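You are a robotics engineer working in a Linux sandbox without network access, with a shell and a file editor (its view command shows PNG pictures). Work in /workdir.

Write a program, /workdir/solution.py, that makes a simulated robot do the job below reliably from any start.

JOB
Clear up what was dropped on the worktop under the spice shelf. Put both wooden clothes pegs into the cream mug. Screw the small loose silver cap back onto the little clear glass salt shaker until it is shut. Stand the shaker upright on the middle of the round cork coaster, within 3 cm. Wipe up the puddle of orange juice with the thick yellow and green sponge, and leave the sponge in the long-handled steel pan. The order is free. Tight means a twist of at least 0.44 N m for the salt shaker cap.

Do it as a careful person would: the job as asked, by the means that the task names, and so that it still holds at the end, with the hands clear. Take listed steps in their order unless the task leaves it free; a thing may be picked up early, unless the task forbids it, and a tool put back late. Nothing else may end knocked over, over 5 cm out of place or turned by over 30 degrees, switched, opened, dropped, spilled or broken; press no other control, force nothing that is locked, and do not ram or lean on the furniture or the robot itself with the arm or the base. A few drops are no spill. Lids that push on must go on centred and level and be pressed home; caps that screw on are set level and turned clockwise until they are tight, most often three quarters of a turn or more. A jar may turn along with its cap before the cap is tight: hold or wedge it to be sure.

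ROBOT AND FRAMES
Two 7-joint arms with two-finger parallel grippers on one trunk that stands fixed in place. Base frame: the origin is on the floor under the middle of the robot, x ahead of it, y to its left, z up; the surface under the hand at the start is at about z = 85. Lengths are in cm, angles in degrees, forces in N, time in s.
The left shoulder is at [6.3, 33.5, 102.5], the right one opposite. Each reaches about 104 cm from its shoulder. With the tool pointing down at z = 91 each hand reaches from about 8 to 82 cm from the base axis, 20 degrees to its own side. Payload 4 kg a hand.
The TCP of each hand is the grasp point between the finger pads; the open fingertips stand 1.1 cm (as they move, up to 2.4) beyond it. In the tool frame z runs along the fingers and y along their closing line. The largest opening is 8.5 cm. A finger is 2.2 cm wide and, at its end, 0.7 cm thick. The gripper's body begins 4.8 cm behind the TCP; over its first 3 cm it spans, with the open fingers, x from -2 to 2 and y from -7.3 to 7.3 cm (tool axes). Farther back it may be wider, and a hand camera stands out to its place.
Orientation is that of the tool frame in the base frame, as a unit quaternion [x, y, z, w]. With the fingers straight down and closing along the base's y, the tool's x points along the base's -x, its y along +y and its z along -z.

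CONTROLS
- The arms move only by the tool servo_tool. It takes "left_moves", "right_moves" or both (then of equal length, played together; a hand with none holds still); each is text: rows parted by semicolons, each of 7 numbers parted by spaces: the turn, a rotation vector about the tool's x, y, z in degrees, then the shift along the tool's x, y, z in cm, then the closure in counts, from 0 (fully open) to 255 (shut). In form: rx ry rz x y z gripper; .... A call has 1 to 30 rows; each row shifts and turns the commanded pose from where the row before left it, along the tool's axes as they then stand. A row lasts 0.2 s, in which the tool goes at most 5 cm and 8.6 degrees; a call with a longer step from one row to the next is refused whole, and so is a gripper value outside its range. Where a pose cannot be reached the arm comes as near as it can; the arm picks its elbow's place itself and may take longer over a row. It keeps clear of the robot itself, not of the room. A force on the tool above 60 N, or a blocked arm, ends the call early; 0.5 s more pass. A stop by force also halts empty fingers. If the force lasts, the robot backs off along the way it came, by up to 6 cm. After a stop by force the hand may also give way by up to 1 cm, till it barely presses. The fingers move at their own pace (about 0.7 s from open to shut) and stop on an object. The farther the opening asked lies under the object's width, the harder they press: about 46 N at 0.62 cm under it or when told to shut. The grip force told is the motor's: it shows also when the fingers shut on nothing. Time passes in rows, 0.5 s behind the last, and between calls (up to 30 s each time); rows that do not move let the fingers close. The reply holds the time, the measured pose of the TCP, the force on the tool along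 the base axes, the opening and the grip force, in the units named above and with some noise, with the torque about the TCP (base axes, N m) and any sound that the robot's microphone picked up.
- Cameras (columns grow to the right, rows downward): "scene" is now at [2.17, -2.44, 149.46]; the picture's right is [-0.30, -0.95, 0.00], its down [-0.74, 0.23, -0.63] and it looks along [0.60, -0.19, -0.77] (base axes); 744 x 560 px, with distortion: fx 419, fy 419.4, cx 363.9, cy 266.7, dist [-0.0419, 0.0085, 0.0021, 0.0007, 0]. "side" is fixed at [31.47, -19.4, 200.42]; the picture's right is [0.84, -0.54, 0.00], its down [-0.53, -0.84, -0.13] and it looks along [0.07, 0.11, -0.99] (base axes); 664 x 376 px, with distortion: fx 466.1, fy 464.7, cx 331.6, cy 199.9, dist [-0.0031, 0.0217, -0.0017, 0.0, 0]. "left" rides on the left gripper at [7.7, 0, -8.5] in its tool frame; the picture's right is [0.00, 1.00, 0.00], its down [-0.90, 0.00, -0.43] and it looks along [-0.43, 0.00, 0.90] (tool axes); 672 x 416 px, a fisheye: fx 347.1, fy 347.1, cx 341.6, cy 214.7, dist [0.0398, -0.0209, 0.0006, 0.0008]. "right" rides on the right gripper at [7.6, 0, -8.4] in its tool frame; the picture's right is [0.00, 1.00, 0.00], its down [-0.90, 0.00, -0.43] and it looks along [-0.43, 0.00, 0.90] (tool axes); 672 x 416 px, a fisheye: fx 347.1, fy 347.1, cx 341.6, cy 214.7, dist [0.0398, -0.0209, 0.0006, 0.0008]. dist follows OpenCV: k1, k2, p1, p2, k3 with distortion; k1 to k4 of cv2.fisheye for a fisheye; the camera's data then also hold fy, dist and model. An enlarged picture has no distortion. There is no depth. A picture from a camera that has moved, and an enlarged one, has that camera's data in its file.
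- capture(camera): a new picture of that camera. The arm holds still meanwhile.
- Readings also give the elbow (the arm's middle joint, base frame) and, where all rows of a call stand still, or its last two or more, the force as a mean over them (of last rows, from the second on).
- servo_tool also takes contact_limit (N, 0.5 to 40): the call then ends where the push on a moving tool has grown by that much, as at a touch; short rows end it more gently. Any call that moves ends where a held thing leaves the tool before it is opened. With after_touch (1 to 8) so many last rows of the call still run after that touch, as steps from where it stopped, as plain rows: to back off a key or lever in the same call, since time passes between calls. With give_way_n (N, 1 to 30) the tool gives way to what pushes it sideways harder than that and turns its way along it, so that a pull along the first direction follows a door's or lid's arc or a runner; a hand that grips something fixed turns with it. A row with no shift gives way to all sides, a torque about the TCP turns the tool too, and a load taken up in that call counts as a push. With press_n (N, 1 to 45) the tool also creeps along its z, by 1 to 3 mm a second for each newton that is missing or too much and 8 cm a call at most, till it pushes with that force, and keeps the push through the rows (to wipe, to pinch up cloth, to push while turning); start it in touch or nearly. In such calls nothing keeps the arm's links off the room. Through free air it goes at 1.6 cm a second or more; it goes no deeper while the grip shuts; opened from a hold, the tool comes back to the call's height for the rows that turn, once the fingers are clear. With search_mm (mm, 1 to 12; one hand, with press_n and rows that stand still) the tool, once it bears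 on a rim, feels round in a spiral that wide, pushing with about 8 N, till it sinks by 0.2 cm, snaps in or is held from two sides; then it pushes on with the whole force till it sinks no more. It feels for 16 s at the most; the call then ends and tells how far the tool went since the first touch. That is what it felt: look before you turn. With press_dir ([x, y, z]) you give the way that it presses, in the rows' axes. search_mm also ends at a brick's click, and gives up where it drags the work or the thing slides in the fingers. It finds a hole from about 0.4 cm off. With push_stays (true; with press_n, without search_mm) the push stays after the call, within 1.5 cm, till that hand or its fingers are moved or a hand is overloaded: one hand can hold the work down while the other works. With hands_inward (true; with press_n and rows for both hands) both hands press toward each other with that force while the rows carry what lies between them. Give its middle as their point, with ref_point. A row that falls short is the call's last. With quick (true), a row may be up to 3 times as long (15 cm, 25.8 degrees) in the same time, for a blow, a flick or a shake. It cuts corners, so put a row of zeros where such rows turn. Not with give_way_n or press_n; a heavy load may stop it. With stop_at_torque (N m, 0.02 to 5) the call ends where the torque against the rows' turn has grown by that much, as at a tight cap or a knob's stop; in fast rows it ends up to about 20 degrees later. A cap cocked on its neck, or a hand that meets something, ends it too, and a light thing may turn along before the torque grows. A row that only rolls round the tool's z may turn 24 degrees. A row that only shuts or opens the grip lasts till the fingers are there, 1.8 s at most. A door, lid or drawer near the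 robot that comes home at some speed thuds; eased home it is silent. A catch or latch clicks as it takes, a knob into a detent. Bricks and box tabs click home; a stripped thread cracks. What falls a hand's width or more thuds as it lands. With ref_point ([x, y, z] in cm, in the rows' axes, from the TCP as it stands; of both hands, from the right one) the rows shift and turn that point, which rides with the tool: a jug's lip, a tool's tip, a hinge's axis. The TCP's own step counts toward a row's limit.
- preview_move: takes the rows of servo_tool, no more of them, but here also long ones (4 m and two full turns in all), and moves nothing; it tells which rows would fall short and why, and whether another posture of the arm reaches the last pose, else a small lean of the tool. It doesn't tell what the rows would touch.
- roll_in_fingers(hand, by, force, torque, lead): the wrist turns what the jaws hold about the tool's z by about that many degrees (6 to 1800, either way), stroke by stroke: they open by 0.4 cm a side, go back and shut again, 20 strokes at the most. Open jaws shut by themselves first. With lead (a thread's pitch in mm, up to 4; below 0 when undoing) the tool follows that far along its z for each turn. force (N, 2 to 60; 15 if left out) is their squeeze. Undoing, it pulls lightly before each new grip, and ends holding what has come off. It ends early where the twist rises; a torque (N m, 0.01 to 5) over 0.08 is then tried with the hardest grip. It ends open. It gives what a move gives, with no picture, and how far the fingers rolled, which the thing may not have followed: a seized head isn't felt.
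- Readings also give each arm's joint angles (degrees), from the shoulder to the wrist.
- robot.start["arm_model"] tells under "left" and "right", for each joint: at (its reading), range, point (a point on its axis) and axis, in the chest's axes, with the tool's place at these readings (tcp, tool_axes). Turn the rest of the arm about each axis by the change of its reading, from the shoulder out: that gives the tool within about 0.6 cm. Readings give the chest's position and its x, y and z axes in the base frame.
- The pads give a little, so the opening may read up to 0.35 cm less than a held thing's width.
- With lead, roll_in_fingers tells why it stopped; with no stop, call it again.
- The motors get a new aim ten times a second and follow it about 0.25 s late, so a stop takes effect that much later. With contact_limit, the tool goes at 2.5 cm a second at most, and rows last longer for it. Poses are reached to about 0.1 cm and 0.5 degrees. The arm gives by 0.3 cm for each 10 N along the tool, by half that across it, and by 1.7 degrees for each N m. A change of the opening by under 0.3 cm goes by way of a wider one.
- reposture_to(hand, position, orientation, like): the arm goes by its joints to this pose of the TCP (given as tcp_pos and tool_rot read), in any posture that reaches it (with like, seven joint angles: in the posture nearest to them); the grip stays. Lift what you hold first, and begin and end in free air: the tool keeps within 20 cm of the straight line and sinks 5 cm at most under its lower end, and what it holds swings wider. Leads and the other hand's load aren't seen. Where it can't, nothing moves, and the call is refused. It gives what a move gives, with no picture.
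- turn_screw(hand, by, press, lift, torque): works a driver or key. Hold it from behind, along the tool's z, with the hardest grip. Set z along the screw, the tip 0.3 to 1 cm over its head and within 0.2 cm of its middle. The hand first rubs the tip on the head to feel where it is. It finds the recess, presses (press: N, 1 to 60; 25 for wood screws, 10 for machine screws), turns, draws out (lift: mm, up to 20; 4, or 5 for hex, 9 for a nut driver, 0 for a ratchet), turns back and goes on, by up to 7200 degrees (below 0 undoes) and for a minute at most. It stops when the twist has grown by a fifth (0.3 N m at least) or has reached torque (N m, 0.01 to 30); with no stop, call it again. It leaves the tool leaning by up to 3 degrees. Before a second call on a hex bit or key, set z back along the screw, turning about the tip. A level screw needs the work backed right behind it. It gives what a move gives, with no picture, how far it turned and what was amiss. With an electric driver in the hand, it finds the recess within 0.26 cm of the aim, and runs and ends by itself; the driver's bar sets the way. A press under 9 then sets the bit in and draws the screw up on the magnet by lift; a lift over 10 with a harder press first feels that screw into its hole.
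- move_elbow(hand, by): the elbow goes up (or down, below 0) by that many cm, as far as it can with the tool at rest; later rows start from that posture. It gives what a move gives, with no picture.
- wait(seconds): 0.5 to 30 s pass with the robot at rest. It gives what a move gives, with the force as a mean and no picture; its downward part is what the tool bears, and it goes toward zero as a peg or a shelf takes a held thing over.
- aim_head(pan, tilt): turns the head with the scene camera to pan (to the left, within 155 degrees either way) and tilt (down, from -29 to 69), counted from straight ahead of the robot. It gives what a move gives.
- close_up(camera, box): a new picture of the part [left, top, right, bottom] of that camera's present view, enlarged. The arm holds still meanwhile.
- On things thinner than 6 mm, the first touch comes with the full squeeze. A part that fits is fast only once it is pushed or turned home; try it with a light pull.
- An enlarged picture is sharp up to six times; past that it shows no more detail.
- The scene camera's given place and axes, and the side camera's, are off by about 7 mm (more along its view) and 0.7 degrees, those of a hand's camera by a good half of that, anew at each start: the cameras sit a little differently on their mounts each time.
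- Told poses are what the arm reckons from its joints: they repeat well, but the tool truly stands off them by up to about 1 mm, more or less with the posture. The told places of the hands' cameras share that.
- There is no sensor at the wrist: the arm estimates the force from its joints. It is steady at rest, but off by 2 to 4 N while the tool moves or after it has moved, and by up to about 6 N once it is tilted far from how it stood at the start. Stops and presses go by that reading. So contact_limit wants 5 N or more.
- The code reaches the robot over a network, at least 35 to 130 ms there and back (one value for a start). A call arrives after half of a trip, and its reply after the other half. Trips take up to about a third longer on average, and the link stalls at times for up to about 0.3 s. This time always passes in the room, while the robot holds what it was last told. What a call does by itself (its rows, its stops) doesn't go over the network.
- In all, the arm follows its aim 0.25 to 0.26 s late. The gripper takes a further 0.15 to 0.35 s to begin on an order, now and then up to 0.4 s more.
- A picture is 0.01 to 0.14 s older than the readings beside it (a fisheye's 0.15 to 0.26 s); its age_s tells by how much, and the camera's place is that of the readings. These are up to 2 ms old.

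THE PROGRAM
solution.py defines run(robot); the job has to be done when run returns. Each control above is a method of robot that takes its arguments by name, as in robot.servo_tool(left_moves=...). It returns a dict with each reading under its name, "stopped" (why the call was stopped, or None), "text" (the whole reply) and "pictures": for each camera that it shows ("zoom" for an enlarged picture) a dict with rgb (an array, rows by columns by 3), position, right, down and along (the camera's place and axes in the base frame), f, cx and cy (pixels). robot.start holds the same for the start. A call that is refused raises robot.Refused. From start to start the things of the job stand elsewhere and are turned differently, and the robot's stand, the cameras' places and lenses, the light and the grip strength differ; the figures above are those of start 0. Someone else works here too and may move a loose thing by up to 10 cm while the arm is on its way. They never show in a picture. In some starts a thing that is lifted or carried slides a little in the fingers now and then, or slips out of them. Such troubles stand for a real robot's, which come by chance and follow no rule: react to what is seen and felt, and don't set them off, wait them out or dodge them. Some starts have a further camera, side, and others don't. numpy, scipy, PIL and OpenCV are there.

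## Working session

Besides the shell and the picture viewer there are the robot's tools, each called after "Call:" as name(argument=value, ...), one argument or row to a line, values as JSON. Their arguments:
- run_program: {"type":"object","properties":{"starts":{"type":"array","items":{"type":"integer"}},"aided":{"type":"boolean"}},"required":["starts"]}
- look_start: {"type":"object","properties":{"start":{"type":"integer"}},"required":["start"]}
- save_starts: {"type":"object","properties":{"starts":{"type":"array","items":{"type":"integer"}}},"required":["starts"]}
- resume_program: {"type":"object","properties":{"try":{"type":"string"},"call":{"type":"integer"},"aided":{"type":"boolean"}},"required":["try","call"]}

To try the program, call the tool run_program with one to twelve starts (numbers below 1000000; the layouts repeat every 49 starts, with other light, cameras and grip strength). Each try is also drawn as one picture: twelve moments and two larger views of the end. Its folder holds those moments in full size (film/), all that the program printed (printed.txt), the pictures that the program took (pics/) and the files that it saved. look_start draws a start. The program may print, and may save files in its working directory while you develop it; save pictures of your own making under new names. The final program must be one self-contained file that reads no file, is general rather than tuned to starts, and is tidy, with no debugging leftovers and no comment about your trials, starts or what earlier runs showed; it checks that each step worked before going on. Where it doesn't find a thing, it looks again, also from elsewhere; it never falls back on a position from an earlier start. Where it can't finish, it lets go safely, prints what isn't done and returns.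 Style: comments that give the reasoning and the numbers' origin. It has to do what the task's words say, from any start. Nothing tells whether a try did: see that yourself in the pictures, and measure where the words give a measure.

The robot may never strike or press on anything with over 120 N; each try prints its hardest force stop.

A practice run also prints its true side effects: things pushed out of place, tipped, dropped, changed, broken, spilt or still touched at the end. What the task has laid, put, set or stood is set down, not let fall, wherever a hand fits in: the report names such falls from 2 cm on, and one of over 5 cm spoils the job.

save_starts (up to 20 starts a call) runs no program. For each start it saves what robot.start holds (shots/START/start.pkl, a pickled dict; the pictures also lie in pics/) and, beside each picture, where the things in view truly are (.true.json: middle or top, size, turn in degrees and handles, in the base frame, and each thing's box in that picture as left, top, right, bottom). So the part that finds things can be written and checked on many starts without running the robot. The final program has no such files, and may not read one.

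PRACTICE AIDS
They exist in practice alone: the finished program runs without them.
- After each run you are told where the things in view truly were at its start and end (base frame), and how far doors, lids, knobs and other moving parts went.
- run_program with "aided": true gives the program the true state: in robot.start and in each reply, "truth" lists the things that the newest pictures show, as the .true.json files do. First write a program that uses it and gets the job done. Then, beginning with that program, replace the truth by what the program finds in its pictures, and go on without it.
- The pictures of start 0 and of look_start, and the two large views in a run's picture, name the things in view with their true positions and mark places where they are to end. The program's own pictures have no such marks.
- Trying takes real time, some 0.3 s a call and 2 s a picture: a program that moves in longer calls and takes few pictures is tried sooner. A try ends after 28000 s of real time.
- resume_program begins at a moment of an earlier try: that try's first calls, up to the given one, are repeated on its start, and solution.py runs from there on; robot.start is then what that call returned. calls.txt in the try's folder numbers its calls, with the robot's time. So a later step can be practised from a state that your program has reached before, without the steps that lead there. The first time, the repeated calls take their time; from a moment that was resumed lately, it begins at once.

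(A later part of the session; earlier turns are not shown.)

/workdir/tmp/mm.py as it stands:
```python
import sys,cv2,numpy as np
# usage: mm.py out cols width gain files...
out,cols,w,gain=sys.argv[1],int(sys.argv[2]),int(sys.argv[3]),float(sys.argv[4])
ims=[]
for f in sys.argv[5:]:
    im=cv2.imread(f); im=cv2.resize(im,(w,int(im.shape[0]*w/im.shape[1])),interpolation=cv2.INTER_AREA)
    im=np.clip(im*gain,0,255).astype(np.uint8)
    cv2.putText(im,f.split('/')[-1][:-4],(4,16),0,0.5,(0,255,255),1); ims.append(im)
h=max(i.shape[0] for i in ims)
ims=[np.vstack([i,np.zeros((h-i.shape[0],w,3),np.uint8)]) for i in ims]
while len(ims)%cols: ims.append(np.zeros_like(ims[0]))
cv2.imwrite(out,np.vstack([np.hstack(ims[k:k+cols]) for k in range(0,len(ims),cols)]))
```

View /workdir/tmp/a.png

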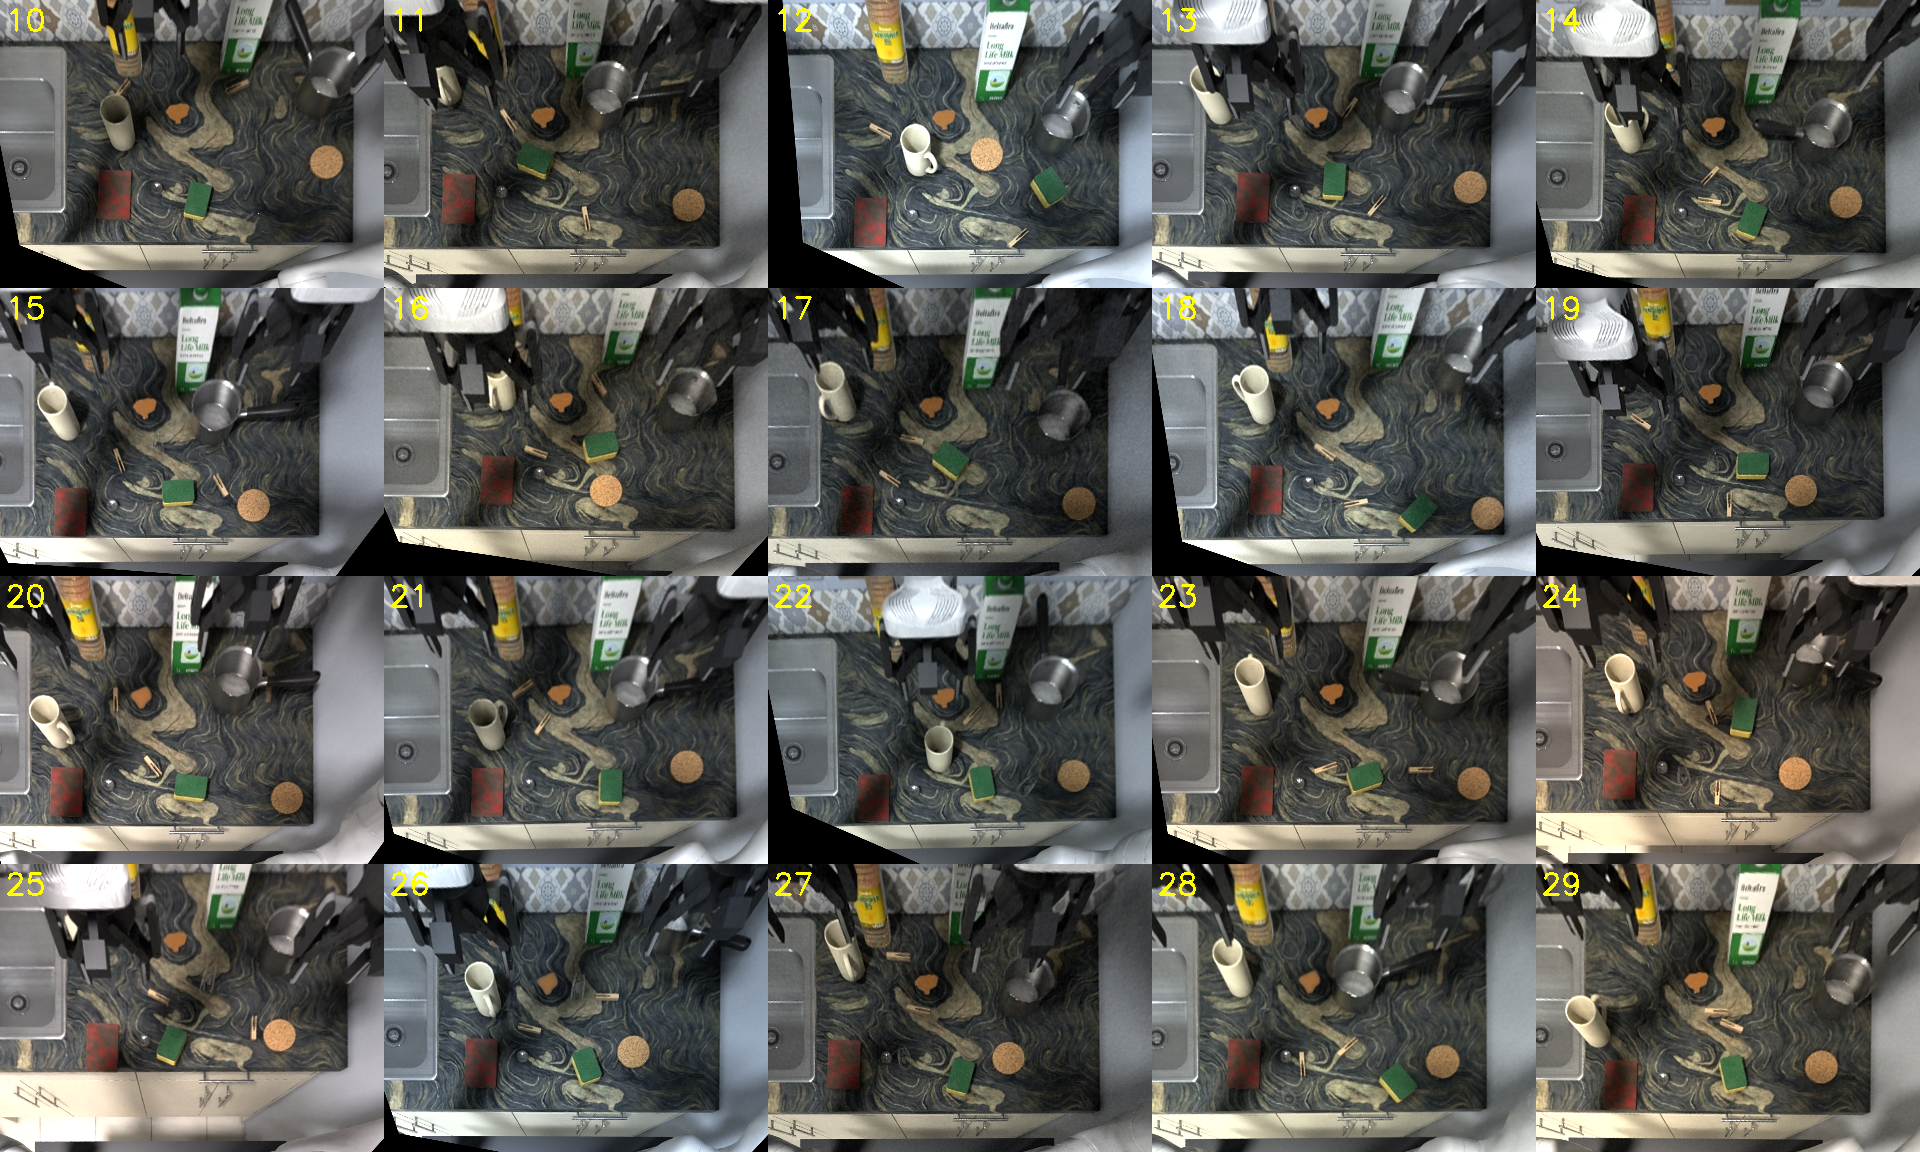

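```bash
cd /workdir; cat > src/kin0.py <<'E'
import numpy as np, pickle, time
from scipy.spatial.transform import Rotation as Rot
DOWN=np.diag([-1.,1,-1])
def rv(v): return Rot.from_rotvec(v,degrees=True).as_matrix()
def logr(R): return Rot.from_matrix(R).as_rotvec(degrees=True)
def orient(yaw,tilt=0):
    return rv([0,0,yaw])@rv([0,-tilt,0])@DOWN
class Kin:
    def __init__(s,m,chest):
        s.at=np.array(m['at']); s.pt=np.array(m['point'])+chest; s.ax=np.array(m['axis']); s.ax/=np.linalg.norm(s.ax,axis=1)[:,None]
        s.tcp=np.array(m['tcp'])+chest; s.R0=np.array(m['tool_axes']).T; s.rng=np.array(m['range'])
    def fk(s,q):
        R=np.eye(3); t=np.zeros(3); P=[];A=[]
        for i in range(7):
            p=R@s.pt[i]+t; a=R@s.ax[i]; P.append(p);A.append(a)
            Q=rv(a*(q[i]-s.at[i])); R=Q@R; t=Q@(t-p)+p
        return np.array(P),np.array(A),R@s.R0,R@s.tcp+t
    def jac(s,q):
        P,A,R,p=s.fk(q)
        return np.vstack([np.cross(A,p-P).T/100,A.T]),R,p
    def ik(s,q,R1,p1,n=10):
        q=np.array(q,float)
        for _ in range(n):
            J,R,p=s.jac(q)
            e=np.r_[(p1-p)/100,np.radians(logr(R1@R.T))]
            if np.abs(e).max()<1e-5: break
            q+=np.degrees(J.T@np.linalg.solve(J@J.T+1e-5*np.eye(6),e))
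        return q
def pose(r,h): return Rot.from_quat(r[h+'_tool_rot']).as_matrix(),np.array(r[h+'_tcp_pos'])
def rows(R0,p0,R1,p1,g,step=3,turn=7):
    w=logr(R0.T@R1); n=max(1,int(np.ceil(max(np.linalg.norm(p1-p0)/step,np.linalg.norm(w)/turn))))
    return [np.r_[w/n,(R0@rv(w*k/n)).T@(p1-p0)/n,g] for k in range(n)]
def txt(rs): return '; '.join(' '.join('%.4f'%v for v in r[:6])+' %d'%r[6] for r in rs)
class B:
    def __init__(s,robot): s.robot=robot; s.r=robot.start; s.g={'left':0,'right':0}; s.log=[]
    def go(s,h,R=None,p=None,g=None,step=3,turn=7,extra=0,**k):
        R0,p0=pose(s.r,h); R=R0 if R is None else R; p=p0 if p is None else np.array(p,float)
        if g is not None: s.g[h]=g
        rs=rows(R0,p0,R,p,s.g[h],step,turn)+[np.r_[np.zeros(6),s.g[h]]]*extra
        t0=time.time(); q0=s.r[h+'_joint angles']
        for i in range(0,len(rs),30):
            s.r=s.robot.servo_tool(**{h+'_moves':txt(rs[i:i+30])},**k)
            if s.r['stopped']: break
        R1,p1=pose(s.r,h)
        s.log.append((h,q0,R0,p0,R,p,len(rs),s.r[h+'_joint angles']))
        print('go',h,len(rs),'t',s.r['t'],'real %.1f'%(time.time()-t0),'at',p1,'err',np.round(p1-p,2),np.round(logr(R1@R.T),1),'q',s.r[h+'_joint angles'],'F',s.r[h+'_contact_force'],'T',s.r[h+'_wrist_torque'],'o',s.r[h+'_opening'],s.r[h+'_gripper_force'],s.r['stopped'] or '',{k:v for k,v in s.r.items() if 'short' in k or 'sound' in k or 'heard' in k} or '')
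        return s.r
E
cat src/kin0.py > solution.py; cat >> solution.py <<'E'
def run(robot):
    b=B(robot)
    for h,seq in [('left',[(0,0,[36,25,114]),(0,0,[25,40,112]),(0,30,[50,30,114]),(-60,30,[45,10,110]),(-90,60,[36,0,104]),(-90,0,[36,5,108]),(-170,0,[36,5,108]),(-170,30,[36,5,108]),(-90,0,[36,5,108]),(0,0,[36,5,108]),(60,0,[36,5,108]),(60,40,[45,25,108]),(0,45,[62,20,104]),(0,0,[30,35,112])]),
                  ('right',[(0,0,[40,-20,114]),(0,0,[36,5,108]),(-90,0,[36,5,108]),(90,0,[36,5,108]),(0,30,[60,0,108]),(0,30,[60,-30,108]),(0,0,[36,-40,108]),(0,0,[30,-20,108])])]:
        for yaw,tilt,p in seq:
            r=b.go(h,orient(yaw,tilt),p); print('    elbow',r[h+'_elbow'])
    r=robot.move_elbow(hand='left',by=-8); print(r['text']); b.r=r
    b.go('left',None,[30,30,112]); b.go('left',None,[35,25,112])
    K=Kin(robot.start['arm_model']['left'],np.array(robot.start['chest position']))
    R,p=orient(0,20),np.array([45,25,112.])
    for like in ([0,20,-20,80,0,90,150],[60,40,50,80,-30,90,150],[60,40,50,80,-30,90,-150]):
        q=K.ik(like,R,p,30); t0=time.time()
        try:
            r=robot.reposture_to(hand='left',position=list(p),orientation=list(Rot.from_matrix(R).as_quat()),like=list(q)); print(np.round(q,1),time.time()-t0,r['text'][:420])
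        except robot.Refused as e: print('refused',e)
    pickle.dump(b.log,open('log.pkl','wb'))
E
```

```text
(no output)
```

Call:
run_program(
  starts=[0],
)

```text
start 0: the program ran to its end; ended at 84 s after 28 calls; force stops 0; side effects: sponge was laid on the spill, not wiped over it; picture: runs/005_start0/film.png
truly, at the start (base frame, cm): clothes peg middle [26.7, 8.4, 85.5], turned 103.0 degrees; mug middle [62.2, 18.9, 89.7], turned 23.0 degrees; clothes peg middle [51.1, 7.4, 85.5], turned 57.0 degrees; salt shaker middle [32.4, -10.4, 88.9], turned 42.0 degrees; coaster top [37.1, -45.6, 85.6], turned -62.0 degrees; sponge middle [34.9, -21.1, 86.6]; milk pan middle [60.8, -30.9, 89.9], turned -73.0 degrees; salt shaker cap middle [39.0, 6.3, 85.7], turned -90.0 degrees; scouring pad middle [37.0, 19.3, 85.5], turned -2.0 degrees; clothes peg leg middle [25.9, 9.0, 85.5], turned to -0.0 degrees (shut 0.0, open 11.0); clothes peg leg middle [50.9, 8.3, 85.5], turned to -0.0 degrees (shut 0.0, open 11.0); coaster middle [37.1, -45.6, 85.3], turned -62.0 degrees; spice jar middle [69.7, -25.0, 137.2], turned -50.0 degrees; spice jar middle [68.7, -16.0, 137.2], turned -90.0 degrees; tea tin middle [71.7, -39.0, 139.6], turned -82.0 degrees; lid middle [77.5, -17.7, 105.1], turned -90.0 degrees
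truly, at the end (base frame, cm): clothes peg middle [26.7, 8.4, 85.5], turned 103.0 degrees; mug middle [62.2, 18.9, 89.7], turned 23.0 degrees; clothes peg middle [51.1, 7.4, 85.5], turned 57.0 degrees; salt shaker middle [32.4, -10.4, 88.9], turned 42.0 degrees; coaster top [37.1, -45.6, 85.6], turned -62.0 degrees; sponge middle [34.9, -21.1, 86.6]; milk pan middle [60.8, -30.9, 89.9], turned -73.0 degrees; lid middle [77.5, -17.7, 105.1], turned -90.0 degrees; scouring pad middle [37.0, 19.3, 85.5], turned -2.0 degrees; long life milk carton middle [77.5, -17.7, 95.1], turned -90.0 degrees; clothes peg leg middle [50.9, 8.3, 85.5], turned to -0.0 degrees (shut 0.0, open 11.0); salt shaker cap middle [39.0, 6.3, 85.7], turned -90.0 degrees; spice jar middle [68.7, -16.0, 137.2], turned -90.0 degrees; lid middle [77.5, 15.0, 111.7], turned -90.0 degrees; spice jar middle [69.7, -25.0, 137.2], turned -50.0 degrees; sink unit cupboard drawer middle [47.4, -19.2, 72.8], slid to 0.0 (shut 0.0, open 47.5)
truly, parts that move: clothes peg leg turns from 0 (shut) to 11 (open) degrees: -0 at the start, -0 to -0 on the way, -0 at the end; clothes peg leg turns from 0 (shut) to 11 (open) degrees: -0 at the start, -0 to -0 on the way, -0 at the end; clothes peg leg turns from 0 (shut) to 11 (open) degrees: -0 at the start, -0 to -0 on the way, -0 at the end; tap spout turns from 0 (shut) to 60 (open) degrees: 0 at the start, 0 to 0 on the way, 0 at the end; sink unit cupboard drawer slides from 0 (shut) to 475 (open) mm: 0 at the start, 0 to 0 on the way, 0 at the end
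]
left_opening: 8.53
left_gripper_force: 0.2
left_joint angles: [118.9, -53.1, 40.3, 103.0, 35.6, 117.2, 106.2]
left_elbow: [22.79, 61.89, 128.1]
right_tcp_pos: [51.07, -18.64, 108.36]
right_tool_rot: [-0.016, 0.982, 0.005, 0.189]
right_contact_force: [-1.7, -2.1, -2.0]
right_wrist_torque: [0.16, -0.3, 0.05]
right_opening: 8.53
right_gripper_force: 0.1
right_joint angles: [-31.2, 42.5, -101.5, 93.6, 61.7, 86.6, 112.4]
right_elbow: [29.29, -48.59, 133.91]
chest position: [0.01, -0.0, 102.48]
chest axes: [[1.0, 0.0, 0.0], [0.0, 1.0, 0.0], [0.0, 0.0, 1.0]]
head pan, tilt: [-17.4, 50.8]
hardest press of base, trunk or arm so far: 57 N
stops so far: 3
go left 2 t 54.9 real 0.7 at [ 30.02  29.98 112.  ] err [ 0.02 -0.02  0.  ] [0.3 0.1 0. ] q [115.6, -42.1, 47.9, 102.8, 31.2, 106.0, 113.1] F [-0.3, -0.6, 0.7] T [0.12, 0.07, 0.12] o 8.53 0.0  
go left 3 t 56.2 real 1.3 at [ 34.96  24.99 112.06] err [-0.04 -0.01  0.06] [-0.2 -0.   0. ] q [127.5, -38.5, 60.9, 96.0, 33.8, 102.6, 115.3] F [0.0, -0.4, 0.3] T [0.1, 0.2, -0.01] o 8.53 0.0  
[ -4.9  -2.  -19.4  98.1   4.8  64.4 164.1] 5.1840503215789795 t: 62.8
left_tcp_pos: [45.05, 25.01, 111.96]
left_tool_rot: [0.002, 0.985, -0.002, 0.174]
left_contact_force: [0.0, 0.1, 0.9]
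left_wrist_torque: [-0.06, 0.29, -0.01]
left_opening: 8.53
left_gripper_force: 0.0
left_joint angles: [0.8, -2.1, -13.7, 98.4, 4.8, 64.1, 164.2]
left_elbow: [4.3, 33.6, 144.49]
right_tcp_pos: [51.07, -18.63, 108.35]
right_tool_rot: [-0.016, 0.982, 0.005, 0.189]
right_contact_force: [-0.9, -2.3
[ 87.9  -9.6  62.8 100.1  18.   66.6 151.3] 3.707463502883911 t: 67.5
left_tcp_pos: [45.07, 24.98, 112.03]
left_tool_rot: [0.0, 0.985, 0.0, 0.172]
left_contact_force: [0.0, -0.4, 1.1]
left_wrist_torque: [0.0, 0.05, -0.08]
left_opening: 8.53
left_gripper_force: 0.0
left_joint angles: [85.7, -8.5, 61.9, 99.8, 16.5, 66.4, 152.9]
left_elbow: [6.39, 38.7, 144.22]
right_tcp_pos: [51.07, -18.63, 108.35]
right_tool_rot: [-0.016, 0.982, 0.005, 0.189]
right_contact_force: [-0.8, -2.5, -0
[ 121.7  -33.9   63.8  100.1   47.3   85.2 -239. ] 13.14341926574707 t: 84.5
left_tcp_pos: [45.03, 25.06, 112.06]
left_tool_rot: [0.0, 0.985, 0.0, 0.173]
left_contact_force: [0.9, -0.1, 0.9]
left_wrist_torque: [0.04, 0.38, -0.04]
left_opening: 8.53
left_gripper_force: 0.0
left_joint angles: [110.2, 15.5, 116.5, 100.0, -16.8, 67.4, -171.5]
left_elbow: [3.29, 21.38, 142.9]
right_tcp_pos: [51.07, -18.64, 108.36]
right_tool_rot: [-0.016, 0.982, 0.005, 0.189]
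right_contact_force: [-2.1, -2
```

```bash
cd /workdir; head -48 runs/005_start0/printed.txt | cut -c1-330; cat src/kin0.py > tmp/k.py; cat >> tmp/k.py <<'E'
s=pickle.load(open('shots/0/start.pkl','rb'))
K={h:Kin(s['arm_model'][h],np.array(s['chest position'])) for h in ('left','right')}
for h,q0,R0,p0,R,p,n,q1 in pickle.load(open('runs/005_start0/log.pkl','rb')):
    q=np.array(q0); w=logr(R0.T@R); N=4*n
    for k in range(1,N+1): q=K[h].ik(q,R0@rv(w*k/N),p0+(p-p0)*k/N)
    P,_,_,pp=K[h].fk(q); P1,_,R1,p1=K[h].fk(q1)
    print(h,np.round(q-q1,1),'elbow err',np.round(P[3]-P1[3],1),'fk',np.round(p1-p,2))
E
python3 tmp/k.py
```

```text
go left 6 t 1.9 real 1.7 at [ 35.95  25.05 113.93] err [-0.05  0.05 -0.07] [-0.1  0.   0. ] q [16.0, -0.7, 1.4, 90.1, -0.1, 90.5, 165.4] F [0.3, 0.1, 0.1] T [0.04, 0.13, -0.04] o 8.53 0.2  
    elbow [5.7, 33.72, 144.59]
go left 7 t 4.0 real 1.6 at [ 25.05  40.05 112.01] err [0.05 0.05 0.01] [-0.2  0.   0. ] q [37.4, -22.7, 34.6, 106.4, 12.5, 92.5, 175.7] F [1.0, -0.2, 0.7] T [0.22, 0.26, 0.01] o 8.53 0.0  
    elbow [-6.2, 43.19, 141.41]
go left 9 t 6.4 real 2.1 at [ 50.02  29.83 114.  ] err [ 0.02 -0.17  0.  ] [0.5 0.1 0. ] q [67.3, -8.3, 53.1, 101.3, 16.4, 55.2, 161.3] F [1.3, 0.1, 0.3] T [-0.02, 0.19, -0.14] o 8.53 0.1  
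    elbow [4.6, 38.42, 144.2]
go left 9 t 9.5 real 3.5 at [ 45.04  10.13 110.14] err [0.04 0.13 0.14] [-0.1  0.1 -0.2] q [131.3, -39.4, 70.8, 102.5, 39.0, 62.0, 175.6] F [-0.5, 0.8, 0.5] T [0.08, -0.09, -0.13] o 8.53 0.0  
    elbow [24.08, 52.1, 135.4]
go left 6 t 11.2 real 1.4 at [ 3.6020e+01 -1.0000e-01  1.0398e+02] err [ 0.02 -0.1  -0.02] [-0.3 -0.  -0.1] q [142.9, -78.4, 63.5, 126.8, 71.0, 43.3, 172.4] F [0.3, -3.1, 0.7] T [0.26, -0.09, -0.09] o 8.53 0.1  
    elbow [39.31, 57.12, 111.49]
go left 9 t 14.3 real 2.7 at [ 35.96   5.07 107.95] err [-0.04  0.07 -0.05] [ 0.2 -0.5 -0. ] q [175.3, -51.8, 70.5, 86.5, 51.4, 107.5, 175.3] F [0.4, -0.1, -0.7] T [0.02, 0.18, 0.01] o 8.53 0.0  
    elbow [38.59, 34.72, 128.99]
go left 12 t 15.1 real 1.1 at [ 35.96   5.07 107.95] err [-0.04  0.07 -0.05] [-0.2 -0.4 80.1] q [175.3, -51.8, 70.5, 86.5, 51.4, 107.5, 175.3] F [0.5, 0.0, -1.0] T [0.02, 0.19, 0.0] o 8.53 0.0  
    elbow [38.59, 34.72, 128.99]
go left 13 t 15.8 real 0.6 at [ 35.89   5.13 107.83] err [-0.11  0.13 -0.17] [ 24.1 -20.3  76.6] q [175.3, -53.7, 68.2, 86.7, 52.2, 108.6, 175.5] F [1.3, -0.1, -0.4] T [0.0, 0.33, 0.02] o 8.53 0.1  
    elbow [39.51, 34.8, 127.91]
go left 1 t 16.6 real 0.6 at [ 36.     5.11 107.99] err [ 0.    0.11 -0.01] [ 0.  -0.3 -0.2] q [175.2, -51.9, 70.3, 86.4, 51.5, 107.7, 175.4] F [0.3, -0.7, -0.8] T [0.15, 0.23, -0.01] o 8.53 0.1  
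    elbow [38.68, 34.79, 128.88]
go left 13 t 19.7 real 2.9 at [ 36.04   4.9  108.09] err [ 0.04 -0.1   0.09] [0.  0.1 0.3] q [170.8, -35.7, 90.9, 85.7, 35.6, 93.0, 102.1] F [0.1, -0.1, -0.5] T [0.01, 0.17, 0.04] o 8.53 0.2  
    elbow [29.9, 35.67, 137.01]
go left 9 t 22.1 real 2.5 at [ 35.96   4.94 107.91] err [-0.04 -0.06 -0.09] [0.3 0.2 0. ] q [173.7, -25.5, 108.0, 85.8, 24.2, 86.6, 54.5] F [1.6, -0.8, 0.3] T [0.27, 0.43, 0.05] o 8.53 0.1  
    elbow [23.62, 33.6, 140.71]
go left 8 t 24.2 real 1.8 at [ 45.1   25.06 107.97] err [ 0.1   0.06 -0.03] [-0.2 -0.4  0. ] q [170.3, -21.3, 115.5, 101.0, 54.3, 92.7, 54.5] F [1.8, -0.7, 0.1] T [0.06, 0.37, 0.19] o 8.53 0.1  
    elbow [20.81, 34.1, 141.92]
go left 9 t 26.6 real 1.7 at [ 61.92  19.88 103.98] err [-0.08 -0.12 -0.02] [ 0.1  0.3 -0.2] q [144.5, -36.4, 97.0, 110.7, 87.4, 55.7, 95.0] F [0.7, -0.2, 1.0] T [-0.05, 0.16, -0.12] o 8.53 0.1  
    elbow [26.62, 46.2, 136.69]
go left 13 t 29.7 real 3.4 at [ 30.01  35.03 111.95] err [ 0.01  0.03 -0.05] [-0.2 -0.3  0.1] q [100.8, -40.9, 47.9, 103.3, 30.3, 104.3, 127.4] F [0.7, -0.2, -0.4] T [0.06, 0.24, 0.0] o 8.53 0.1  
    elbow [11.89, 59.59, 134.62]
go right 5 t 31.4 real 1.6 at [ 40.   -19.96 114.  ] err [0.   0.04 0.  ] [-0.1  0.  -0.1] q [-33.2, 21.3, -79.3, 80.4, 21.0, 95.1, 136.5] F [-2.0, -1.5, -1.3] T [0.14, -0.35, -0.2] o 8.53 0.1  
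    elbow [17.7, -41.91, 141.91]
go right 9 t 34.0 real 1.8 at [ 35.89   5.05 108.08] err [-0.11  0.05  0.08] [-0.1  0.   0. ] q [20.4, 35.3, -62.1, 68.3, 30.8, 92.9, 104.2] F [-0.5, -3.0, -0.8] T [0.45, -0.15, -0.15] o 8.53 0.1  
    elbow [28.71, -25.5, 137.11]
go right 13 t 37.1 real 3.2 at [ 35.97   4.91 107.95] err [-0.03 -0.09 -0.05] [ 0.2 -0.1 -0. ] q [28.2, 28.7, -41.0, 69.3, 18.3, 88.1, 23.9] F [-0.8, -1.6, 0.1] T [0.13, -0.1, -0.2] o 8.53 0.1  
    elbow [23.81, -24.2, 139.6]
go right 26 t 42.9 real 4.8 at [ 36.08   4.93 107.9 ] err [ 0.08 -0.07 -0.1 ] [0.4 0.1 0.2] q [16.8, 54.6, -100.5, 68.6, 58.7, 110.1, 175.5] F [0.3, -1.5, 0.1] T [0.04, -0.07, -0.12] o 8.53 0.0  
    elbow [38.89, -24.42, 127.41]
go right 14 t 46.2 real 3.0 at [ 5.9960e+01 -7.0000e-02  1.0809e+02] err [-0.04 -0.07  0.09] [-0.1 -0.1  0.1] q [6.9, 48.8, -80.9, 69.5, 77.5, 88.9, 106.0] F [-3.0, -2.7, -1.4] T [0.28, -0.52, 0.24] o 8.53 0.1  
    elbow [37.19, -30.31, 130.71]
go right 10 t 49.3 real 2.3 at [ 59.9  -19.94 108.23] err [-0.1  10.06  0.23] [-0.2 -0.4  0.4] q [-28.9, 46.0, -95.8, 89.8, 73.3, 81.5, 114.5] F [-2.4, -2.7, -2.3] T [0.32, -0.47, 0.25] o 8.53 0.1 stopped in row 9 (right hand): the arm was blocked (upper arm on something outside); the commanded pose is now the measured one 
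    elbow [31.52, -48.49, 132.21]
go right 11 t 50.2 real 1.1 at [ 58.33 -21.11 108.19] err [22.33 18.89  0.19] [ -0.3 -28.3   0.7] q [-31.4, 45.5, -97.4, 90.9, 70.8, 82.5, 115.6] F [-2.7, -2.6, -2.5] T [0.4, -0.39, 0.06] o 8.53 0.2 stopped in row 3 (right hand): the arm was blocked (upper arm on something outside); the commanded pose is now the measured one 
    elbow [30.6, -49.5, 132.4]
go right 10 t 52.4 real 1.6 at [ 51.07 -18.62 108.36] err [21.07  1.38  0.36] [  0.6 -21.8   1.8] q [-31.1, 42.5, -101.5, 93.6, 61.7, 86.6, 112.4] F [-1.9, -1.8, -1.9] T [0.12, -0.43, 0.03] o 8.53 0.1 stopped in row 4 (right hand): the arm was blocked (upper arm on something outside); the commanded pose is now the measured one 
    elbow [29.29, -48.59, 133.91]
t: 54.0
left_tcp_pos: [30.02, 35.04, 111.92]
left_tool_rot: [-0.001, 1.0, -0.002, 0.001]
left_contact_force: [0.1, -1.1, -0.7]
left [ 1.   0.1  0.8 -0.2  0.1  0.2 -0.1] elbow err [ 0.1 -0.   0. ] fk [-0.04  0.01 -0.07]
left [-30.5   5.6 -16.7  -0.3  -7.3  -2.2  14.6] elbow err [ 0.2 -8.1  1.3] fk [0.04 0.04 0.02]
left [-25.3   3.1 -20.1  -0.3  -7.7  -1.3   7. ] elbow err [-0.8 -2.6  0.2] fk [ 0.01 -0.16  0.01]
left [-11.1  28.6  23.2   0.3 -47.1 -10.   44.3] elbow err [-13.3 -13.4   8.5] fk [0.06 0.12 0.15]
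left [ -5.8  12.8  10.6   0.1 -15.9 -15.9  14.7] elbow err [-4.8  1.1  8.9] fk [ 0.04 -0.09 -0.07]
left [-2.9  7.   8.5 -0.4 -6.6 -7.   7.2] elbow err [-3.6  1.1  3.8] fk [-0.03  0.04 -0.08]
left [  8.1 -12.3 -15.3  -0.7  10.2  15.5  68.7] elbow err [ 4.8 -4.8 -7.6] fk [-0.03  0.04 -0.08]
left [  7.4 -21.8 -17.6 -17.   -1.9  17.3  71.9] elbow err [  7.   -4.5 -14.4] fk [-0.11  0.11 -0.13]
left [ 0.8 -1.2 -1.1 -0.4  0.7  1.3 -0.9] elbow err [ 0.6 -0.4 -0.7] fk [ 0.05  0.13 -0.01]
left [-0.3  0.6  0.5  0.4 -0.4 -0.6  0.7] elbow err [-0.3  0.1  0.2] fk [ 0.06 -0.08  0.08]
left [-0.7  0.3 -0.2  0.3 -0.2 -0.5  0.3] elbow err [-0.2  0.2  0.1] fk [-0.1  -0.07 -0.06]
left [ 2.1  1.1  3.4 -0.3 -1.1 -1.   1.3] elbow err [-0.7 -0.7  0.3] fk [ 0.1   0.1  -0.03]
left [ 0.8  4.3  5.5  0.3 -2.2 -5.9 -0.1] elbow err [-2.  -1.9  1.7] fk [-0.08 -0.15 -0.01]
left [ 1.  -0.3  0.1 -0.3  0.1  0.7 -0.6] elbow err [ 0.5  0.  -0.1] fk [ 0.01  0.04 -0.08]
right [-0.2  0.  -0.2  0.   0.   0.   0.1] elbow err [-0. -0. -0.] fk [ 0.04  0.02 -0.02]
right [-0.4  0.4 -0.9  0.   0.6  0.1 -0.2] elbow err [ 0.3 -0.1 -0.2] fk [-0.12  0.04  0.1 ]
right [ 0.7  0.1  0.6 -0.6 -0.1  0.5  0.1] elbow err [-0.   0.3 -0.1] fk [-0.   -0.12 -0.08]
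right [ -0.4  -9.3  16.7  -0.4 -12.7  -9.2   8.1] elbow err [-4.3 -1.3  5.2] fk [ 0.12 -0.1  -0.09]
right [ 0.   0.2 -0.3 -0.   0.2  0.1 -0.2] elbow err [ 0.1  0.  -0.1] fk [-0.01 -0.08  0.08]
right [-15.9   2.9  -6.2   3.4  -0.5  -1.7   9.1] elbow err [-4.2 -7.5 -1.6] fk [-0.1  10.1   0.21]
right [-35.7   5.4 -23.1   8.2 -26.5  24.3  14.2] elbow err [-13.4 -13.9  -3. ] fk [22.32 18.89  0.14]
right [ -9.8  -4.5 -15.2  10.  -28.2   8.2 -10.9] elbow err [-5.  -2.2  2.1] fk [21.04  1.44  0.35]
left [  8.3  -6.3  -4.    0.1   2.9   6.  -10.3] elbow err [ 5.3  0.7 -3.3] fk [ 0.06 -0.07  0.  ]
left [ 0.3 -0.1 -0.   0.1  0.2  0.2 -0.3] elbow err [ 0.2 -0.  -0.1] fk [-0.01 -0.    0.05]
```

```bash
cd /workdir; cat >> src/kin0.py <<'E'
    def roll(s,h,deg,step=22,**k):
        n=int(np.ceil(abs(deg)/step)); s.r=s.robot.servo_tool(**{h+'_moves':txt([[0,0,deg/n,0,0,0,s.g[h]]]*n)},**k)
        print('roll',h,deg,s.r[h+'_joint angles'],s.r[h+'_tcp_pos'],'F',s.r[h+'_contact_force'],'T',s.r[h+'_wrist_torque'],s.r['stopped'] or '')
    def grip(s,h,g):
        s.g[h]=g; s.r=s.robot.servo_tool(**{h+'_moves':txt([[0,0,0,0,0,0,g]])})
        print('grip',h,g,'t',s.r['t'],'o',s.r[h+'_opening'],s.r[h+'_gripper_force'],'F',s.r[h+'_contact_force'],s.r[h+'_tcp_pos'],s.r['stopped'] or '')
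    def zoom(s,cam,P,half):
        import cv2
        c=s.robot.capture(camera=cam)['pictures'][cam]
        d=np.array(P)-c['position']; x,y,z=d@c['right'],d@c['down'],d@c['along']
        a,b=x/z,y/z
        if c['model']=='fisheye':
            r=np.hypot(a,b)+1e-9; a,b=a*np.arctan(r)/r,b*np.arctan(r)/r
        u,v=c['f']*a+c['cx'],c['f']*b+c['cy']; w=half/np.linalg.norm(d)*c['f']; H,W=c['rgb'].shape[:2]
        r=s.robot.close_up(camera=cam,box=[int(max(0,u-w)),int(max(0,v-w*H/W)),int(min(W,u+w)),int(min(H,v+w*H/W))])
        for t in r.get('truth',[]):
            if 'shaker' in t['name'] or t['name'] in('clothes peg','sponge'): print('    ',{k:v for k,v in t.items() if k not in('box','size')})
        return r
def short(r): return ' | '.join(l for l in r['text'].split('\n') if not l.startswith(('chest','head','left_elbow','right_elbow')))
E
cat src/kin0.py > solution.py; cat >> solution.py <<'E'
def run(robot):
    b=B(robot)
    S=np.array([32.4,-10.4]); C=np.array([39,6.3])
    b.go('left',orient(0),[36,28,110])
    b.roll('left',-270)
    for g in (60,100,140,180,220,0): b.grip('left',g)
    b.go('right',orient(0),[36,-15,108])
    b.go('right',orient(0),[*C,98],g=90)
    b.zoom('right',[*C,86],5)
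    b.go('right',orient(0),[*C,87.6],step=1.5)
    b.grip('right',255)
    b.go('right',None,[*C,100])
    b.zoom('right',[*C,98],5)
    b.go('right',orient(0),[34,-22,106])
    R=orient(-90,70); z=R[:,2]; P=np.r_[S,88.3]
    b.go('left',R,P-z*8+[0,0,6],g=40)
    b.go('left',R,P-z*8)
    b.zoom('left',[*S,89],8)
    b.go('left',R,P-z*0.5,step=1.5)
    b.grip('left',255)
    b.zoom('left',[*S,91],5)
    b.go('right',orient(-90),[*S,100])
    b.zoom('scene',[*S,94],15)
    b.go('right',orient(-90),[*S,96.5])
    b.zoom('left',[*S,93],5)
    b.go('right',orient(-90),[*S,93],step=0.2,contact_limit=6)
    b.zoom('left',[*S,93],5)
    b.zoom('scene',[*S,94],10)
    r=robot.roll_in_fingers(hand='right',by=720,force=20,torque=0.6,lead=2); print(short(r)); b.r=r
    b.zoom('left',[*S,93],5)
    b.go('right',None,[*S,102],g=60)
    b.zoom('left',[*S,93],5)
E
```

```text
(no output)
```

Call:
run_program(
  starts=[0],
  aided=true,
)

```text
start 0: the program ran to its end; ended at 67 s after 43 calls; force stops 1, the hardest at 60 N; side effects: salt shaker is still touched; salt shaker cap is still touched; sponge was laid on the spill, not wiped over it; picture: runs/006_start0/film.png
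truly, at the start (base frame, cm): clothes peg middle [26.7, 8.4, 85.5], turned 103.0 degrees; mug middle [62.2, 18.9, 89.7], turned 23.0 degrees; clothes peg middle [51.1, 7.4, 85.5], turned 57.0 degrees; salt shaker middle [32.4, -10.4, 88.9], turned 42.0 degrees; coaster top [37.1, -45.6, 85.6], turned -62.0 degrees; sponge middle [34.9, -21.1, 86.6]; milk pan middle [60.8, -30.9, 89.9], turned -73.0 degrees; salt shaker cap middle [39.0, 6.3, 85.7], turned -90.0 degrees; scouring pad middle [37.0, 19.3, 85.5], turned -2.0 degrees; clothes peg leg middle [25.9, 9.0, 85.5], turned to -0.0 degrees (shut 0.0, open 11.0); clothes peg leg middle [50.9, 8.3, 85.5], turned to -0.0 degrees (shut 0.0, open 11.0); coaster middle [37.1, -45.6, 85.3], turned -62.0 degrees; spice jar middle [69.7, -25.0, 137.2], turned -50.0 degrees; spice jar middle [68.7, -16.0, 137.2], turned -90.0 degrees; tea tin middle [71.7, -39.0, 139.6], turned -82.0 degrees; lid middle [77.5, -17.7, 105.1], turned -90.0 degrees
truly, at the end (base frame, cm): clothes peg middle [26.7, 8.4, 85.5], turned 103.0 degrees; mug middle [62.2, 18.9, 89.7], turned 23.0 degrees; clothes peg middle [51.1, 7.4, 85.5], turned 57.0 degrees; salt shaker middle [32.6, -10.4, 88.9], turned 43.0 degrees; coaster top [37.1, -45.6, 85.6], turned -62.0 degrees; sponge middle [34.9, -21.1, 86.6]; milk pan middle [60.8, -30.9, 89.9], turned -73.0 degrees; clothes peg leg middle [25.9, 9.0, 85.5], turned to -0.0 degrees (shut 0.0, open 11.0); sink unit cupboard drawer middle [47.4, -19.2, 72.8], slid to 0.0 (shut 0.0, open 47.5); clothes peg leg middle [50.9, 8.3, 85.5], turned to -0.0 degrees (shut 0.0, open 11.0); scouring pad middle [37.0, 19.3, 85.5], turned -2.0 degrees; coaster middle [37.1, -45.6, 85.3], turned -62.0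 degrees; salt shaker cap middle [-3.6, -25.6, 75.8], turned 165.0 degrees
truly, parts that move: clothes peg leg turns from 0 (shut) to 11 (open) degrees: -0 at the start, -0 to -0 on the way, -0 at the end; clothes peg leg turns from 0 (shut) to 11 (open) degrees: -0 at the start, -0 to -0 on the way, -0 at the end; sink unit cupboard drawer slides from 0 (shut) to 475 (open) mm: 0 at the start, 0 to 0 on the way, 0 at the end
ot_top_z': [85.0, 92.8]}
     {'name': 'sponge', 'centre': [34.9, -21.1, 86.6], 'corners': [[40.0, -19.3, 85.3], [31.3, -17.1, 86.7], [29.8, -22.9, 85.3], [38.5, -25.1, 85.3]], 'top_z': 88.2}
     {'name': 'salt shaker cap', 'centre': [32.4, -10.3, 93.5], 'yaw': 180.0, 'tilt': 1, 'foot_top_z': [92.8, 94.2]}
t: 66.1 | left_tcp_pos: [32.53, -8.17, 89.37] | left_tool_rot: [0.593, 0.599, -0.379, 0.382] | left_contact_force: [1.5, -2.4, 2.8] | left_mean force: [1.51, -2.58, 2.73] | left_wrist_torque: [0.29, 0.04, -0.38] | left_opening: 3.56 | left_gripper_force: 45.4 | left_joint angles: [18.3, 42.7, -10.8, 135.5, -117.4, 57.5, 1.5] | right_tcp_pos: [32.4, -10.36, 95.17] | right_tool_rot: [0.819, 0.573, -0.003, -0.004] | right_contact_force: [1.1, -1.6, 0.6] | right_mean force: [1.2, -1.44, 0.79] | right_wrist_torque: [0.3, 0.03, 0.1] | right_opening: 0.0 | right_gripper_force: 36.8 | right_joint angles: [7.5, 16.4, -40.4, 110.7, 11.9, 57.5, 16.9] | stops so far: 1, the hardest at 60 N | fingers rolled: 200.0 | strokes: 2 | stopped: the grip shut on nothing
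     {'name': 'clothes peg', 'centre': [26.7, 8.4, 85.5], 'yaw': 103.0, 'tilt': 0, 'foot_top_z': [85.0, 86.0]}
     {'name': 'clothes peg', 'centre': [51.1, 7.4, 85.5], 'yaw': 57.0, 'tilt': 0, 'foot_top_z': [85.0, 86.0]}
     {'name': 'salt shaker', 'centre': [32.6, -10.4, 88.9], 'yaw': 43.0, 'tilt': 0, 'foot_top_z': [85.0, 92.8]}
     {'name': 'sponge', 'centre': [34.9, -21.1, 86.6], 'corners': [[40.0, -19.3, 85.3], [31.3, -17.1, 86.7], [29.8, -22.9, 85.3], [38.5, -25.1, 85.3]], 'top_z': 88.2}
     {'name': 'salt shaker cap', 'centre': [-3.6, -25.6, 75.8], 'yaw': 165.0, 'tilt': 90, 'foot_top_z': [73.7, 77.9]}
go right 3 t 67.3 real 2.0 at [ 32.39 -10.4  102.04] err [-0.01  0.    0.04] [ 0.2 -0.3 -0.1] q [4.7, 10.7, -41.5, 102.6, 7.0, 69.4, 21.8] F [0.1, -2.1, -0.1] T [0.38, -0.21, -0.07] o 6.57 0.0  
     {'name': 'clothes peg', 'centre': [26.7, 8.4, 85.5], 'yaw': 103.0, 'tilt': 0, 'foot_top_z': [85.0, 86.0]}
     {'name': 'clothes peg', 'centre': [51.1, 7.4, 85.5], 'yaw': 57.0, 'tilt': 0, 'foot_top_z': [85.0, 86.0]}
     {'name': 'salt shaker', 'centre': [32.6, -10.4, 88.9], 'yaw': 43.0, 'tilt': 0, 'foot_top_z': [85.0, 92.8]}
     {'name': 'sponge', 'centre': [34.9, -21.1, 86.6], 'corners': [[40.0, -19.3, 85.3], [31.3, -17.1, 86.7], [29.8, -22.9, 85.3], [38.5, -25.1, 85.3]], 'top_z': 88.2}
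     {'name': 'salt shaker cap', 'centre': [-3.6, -25.6, 75.8], 'yaw': 165.0, 'tilt': 90, 'foot_top_z': [73.7, 77.9]}
```

```bash
cd /workdir; grep -v "clothes peg\|sponge" runs/006_start0/printed.txt | cut -c1-290 | head -50; python3 tmp/mm.py tmp/a.png 4 490 1.5 runs/006_start0/pics/*_zoom.png
```

```text
go left 7 t 2.0 real 1.5 at [ 36.    28.06 109.92] err [ 0.    0.06 -0.08] [-0.2  0.   0. ] q [13.0, -1.3, 4.0, 98.0, -0.1, 83.2, 171.0] F [-0.2, -0.1, -0.6] T [0.14, 0.04, -0.05] o 8.53 0.1  
roll left -270 [7.9, -1.3, -1.0, 98.0, -0.3, 83.0, -99.2] [35.97, 28.01, 109.92] F [0.5, -0.5, -0.6] T [0.13, 0.26, -0.04] 
grip left 60 t 8.5 o 6.52 0.1 F [0.8, -0.3, -0.2] [35.98, 28.01, 109.92] 
grip left 100 t 9.6 o 5.24 0.0 F [0.4, 0.0, -0.3] [35.98, 28.01, 109.92] 
grip left 140 t 10.8 o 3.84 0.0 F [0.1, 0.4, -0.2] [35.98, 28.01, 109.92] 
grip left 180 t 12.3 o 2.52 0.0 F [-0.2, -0.1, -0.1] [35.98, 28.01, 109.92] 
grip left 220 t 13.5 o 1.12 0.2 F [0.2, -0.1, 0.1] [35.98, 28.01, 109.92] 
grip left 0 t 15.0 o 8.53 0.1 F [0.3, -0.2, 0.1] [35.98, 28.01, 109.92] 
go right 7 t 17.0 real 1.4 at [ 35.95 -15.   108.01] err [-0.05  0.    0.01] [-0.2  0.  -0.1] q [-27.4, 19.5, -78.5, 92.9, 19.4, 83.6, 127.2] F [-0.7, -3.9, 0.2] T [0.45, -0.38, -0.11] o 8.53 0.1  
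go right 8 t 19.3 real 1.5 at [38.97  6.41 98.06] err [-0.03  0.11  0.06] [ 0.   0.1 -0.1] q [20.6, 42.3, -57.6, 75.8, 35.1, 80.3, 103.3] F [-1.4, -3.1, 0.3] T [0.52, -0.26, 0.12] o 5.52 0.1  
     {'name': 'salt shaker', 'centre': [32.4, -10.4, 88.9], 'yaw': 42.0, 'tilt': 0, 'foot_top_z': [85.0, 92.8]}
     {'name': 'salt shaker cap', 'centre': [39.0, 6.3, 85.7], 'yaw': -90.0, 'tilt': 0, 'foot_top_z': [85.0, 86.3]}
go right 7 t 21.4 real 1.5 at [39.08  6.26 87.6 ] err [ 0.08 -0.04  0.  ] [0.6 0.  0.5] q [20.8, 48.3, -53.1, 86.2, 40.7, 65.8, 98.9] F [-1.4, -3.6, 0.6] T [0.49, -0.37, -0.12] o 5.52 0.1  
grip right 255 t 23.7 o 3.64 44.9 F [-1.3, -4.2, 0.2] [39.1, 6.25, 87.65] 
go right 5 t 25.4 real 1.6 at [ 38.96   6.34 100.05] err [-0.04  0.04  0.05] [0. 0. 0.] q [20.2, 41.1, -58.5, 74.1, 34.3, 82.3, 104.5] F [0.8, -1.7, 0.3] T [-0.01, 0.19, -0.07] o 3.64 45.3  
     {'name': 'salt shaker', 'centre': [32.4, -10.4, 88.9], 'yaw': 42.0, 'tilt': 0, 'foot_top_z': [85.0, 92.8]}
     {'name': 'salt shaker cap', 'centre': [38.9, 6.4, 98.0], 'yaw': -90.0, 'tilt': 0, 'foot_top_z': [97.4, 98.7]}
go right 10 t 28.1 real 2.5 at [ 33.84 -21.87 106.13] err [-0.16  0.13  0.13] [-0.3  0.1 -0.2] q [-55.3, 15.7, -93.2, 102.9, 16.2, 78.7, 138.5] F [-0.3, -0.9, 0.2] T [0.07, -0.1, -0.11] o 3.64 45.6  
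go left 12 t 31.2 real 2.7 at [32.33 -2.79 96.99] err [-0.07  0.09 -0.05] [ 0.3 -0.3 -0.2] q [6.8, 31.4, -9.7, 138.6, -100.6, 62.5, -9.5] F [0.5, -2.2, 0.3] T [-0.08, -0.14, -0.21] o 7.24 0.0  
go left 2 t 32.1 real 1.9 at [32.36 -2.98 91.03] err [-0.04 -0.1  -0.01] [-0.3 -0.3 -0.2] q [8.1, 44.5, -8.3, 139.4, -106.1, 65.7, 5.6] F [1.3, -1.4, 0.7] T [0.24, -0.11, -0.35] o 7.24 0.0  
     {'name': 'salt shaker', 'centre': [32.4, -10.4, 88.9], 'yaw': 42.0, 'tilt': 0, 'foot_top_z': [85.0, 92.8]}
     {'name': 'salt shaker cap', 'centre': [33.8, -21.9, 104.1], 'yaw': -91.0, 'tilt': 1, 'foot_top_z': [103.4, 104.8]}
go left 5 t 33.9 real 1.6 at [32.55 -8.21 89.29] err [0.15 1.72 0.82] [ 6.  -0.1  0.7] q [18.9, 41.8, -10.8, 135.5, -117.9, 56.2, 0.9] F [0.5, -2.4, 1.0] T [0.24, -0.22, -0.18] o 7.24 0.0 stopped in row 5 (left hand): the force on the tool passed its limit at 60 N (the readings are from af
grip left 255 t 35.5 o 3.56 45.8 F [0.7, -2.6, 1.1] [32.54, -8.18, 89.36] 
     {'name': 'salt shaker', 'centre': [32.6, -10.5, 88.9], 'yaw': 43.0, 'tilt': 0, 'foot_top_z': [85.0, 92.8]}
     {'name': 'salt shaker cap', 'centre': [33.8, -21.9, 104.1], 'yaw': -91.0, 'tilt': 1, 'foot_top_z': [103.4, 104.8]}
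go right 13 t 38.8 real 5.2 at [ 32.43 -10.39 100.02] err [0.03 0.01 0.02] [-0.2 -0.3 -0.1] q [-4.0, 15.1, -54.9, 105.0, 13.7, 66.7, 34.5] F [-0.3, -0.7, -0.2] T [-0.08, -0.17, 0.02] o 3.64 45.3  
     {'name': 'salt shaker', 'centre': [32.6, -10.5, 88.9], 'yaw': 43.0, 'tilt': 0, 'foot_top_z': [85.0, 92.8]}
     {'name': 'salt shaker cap', 'centre': [32.5, -10.3, 98.0], 'yaw': 180.0, 'tilt': 0, 'foot_top_z': [97.4, 98.7]}
go right 2 t 39.8 real 1.4 at [ 32.32 -10.41  96.4 ] err [-0.08 -0.01 -0.1 ] [ 0.2  0.3 -0. ] q [-1.8, 18.2, -53.2, 109.3, 16.3, 60.7, 31.8] F [-1.4, -1.5, -1.1] T [-0.04, -0.27, 0.02] o 3.64 45.3  
     {'name': 'salt shaker', 'centre': [32.6, -10.4, 88.9], 'yaw': 43.0, 'tilt': 0, 'foot_top_z': [85.0, 92.8]}
     {'name': 'salt shaker cap', 'centre': [32.3, -10.3, 94.5], 'yaw': 180.0, 'tilt': 1, 'foot_top_z': [93.8, 95.1]}
go right 18 t 42.0 real 2.8 at [ 32.42 -10.42  95.47] err [ 0.02 -0.02  2.47] [ 0.1  0.2 -0. ] q [-1.1, 19.0, -52.5, 110.3, 17.3, 59.1, 31.0] F [-1.0, -3.3, 0.1] T [0.36, -0.16, 0.04] o 3.64 45.3 stopped in row 7 (right hand): the force on the tool changed by as much as was asked; the comm
     {'name': 'salt shaker', 'centre': [32.6, -10.4, 88.9], 'yaw': 43.0, 'tilt': 0, 'foot_top_z': [85.0, 92.8]}
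     {'name': 'salt shaker cap', 'centre': [32.4, -10.3, 93.5], 'yaw': 180.0, 'tilt': 1, 'foot_top_z': [92.8, 94.2]}
     {'name': 'salt shaker', 'centre': [32.6, -10.4, 88.9], 'yaw': 43.0, 'tilt': 0, 'foot_top_z': [85.0, 92.8]}
     {'name': 'salt shaker cap', 'centre': [32.4, -10.3, 93.5], 'yaw': 180.0, 'tilt': 1, 'foot_top_z': [92.8, 94.2]}
t: 66.1 | left_tcp_pos: [32.53, -8.17, 89.37] | left_tool_rot: [0.593, 0.599, -0.379, 0.382] | left_contact_force: [1.5, -2.4, 2.8] | left_mean force: [1.51, -2.58, 2.73] | left_wrist_torque: [0.29, 0.04, -0.38] | left_opening: 3.56 | left_gripper_force: 45.4 | left_joint angles: [18.3, 42
     {'name': 'salt shaker', 'centre': [32.6, -10.4, 88.9], 'yaw': 43.0, 'tilt': 0, 'foot_top_z': [85.0, 92.8]}
     {'name': 'salt shaker cap', 'centre': [-3.6, -25.6, 75.8], 'yaw': 165.0, 'tilt': 90, 'foot_top_z': [73.7, 77.9]}
go right 3 t 67.3 real 2.0 at [ 32.39 -10.4  102.04] err [-0.01  0.    0.04] [ 0.2 -0.3 -0.1] q [4.7, 10.7, -41.5, 102.6, 7.0, 69.4, 21.8] F [0.1, -2.1, -0.1] T [0.38, -0.21, -0.07] o 6.57 0.0  
     {'name': 'salt shaker', 'centre': [32.6, -10.4, 88.9], 'yaw': 43.0, 'tilt': 0, 'foot_top_z': [85.0, 92.8]}
     {'name': 'salt shaker cap', 'centre': [-3.6, -25.6, 75.8], 'yaw': 165.0, 'tilt': 90, 'foot_top_z': [73.7, 77.9]}
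```

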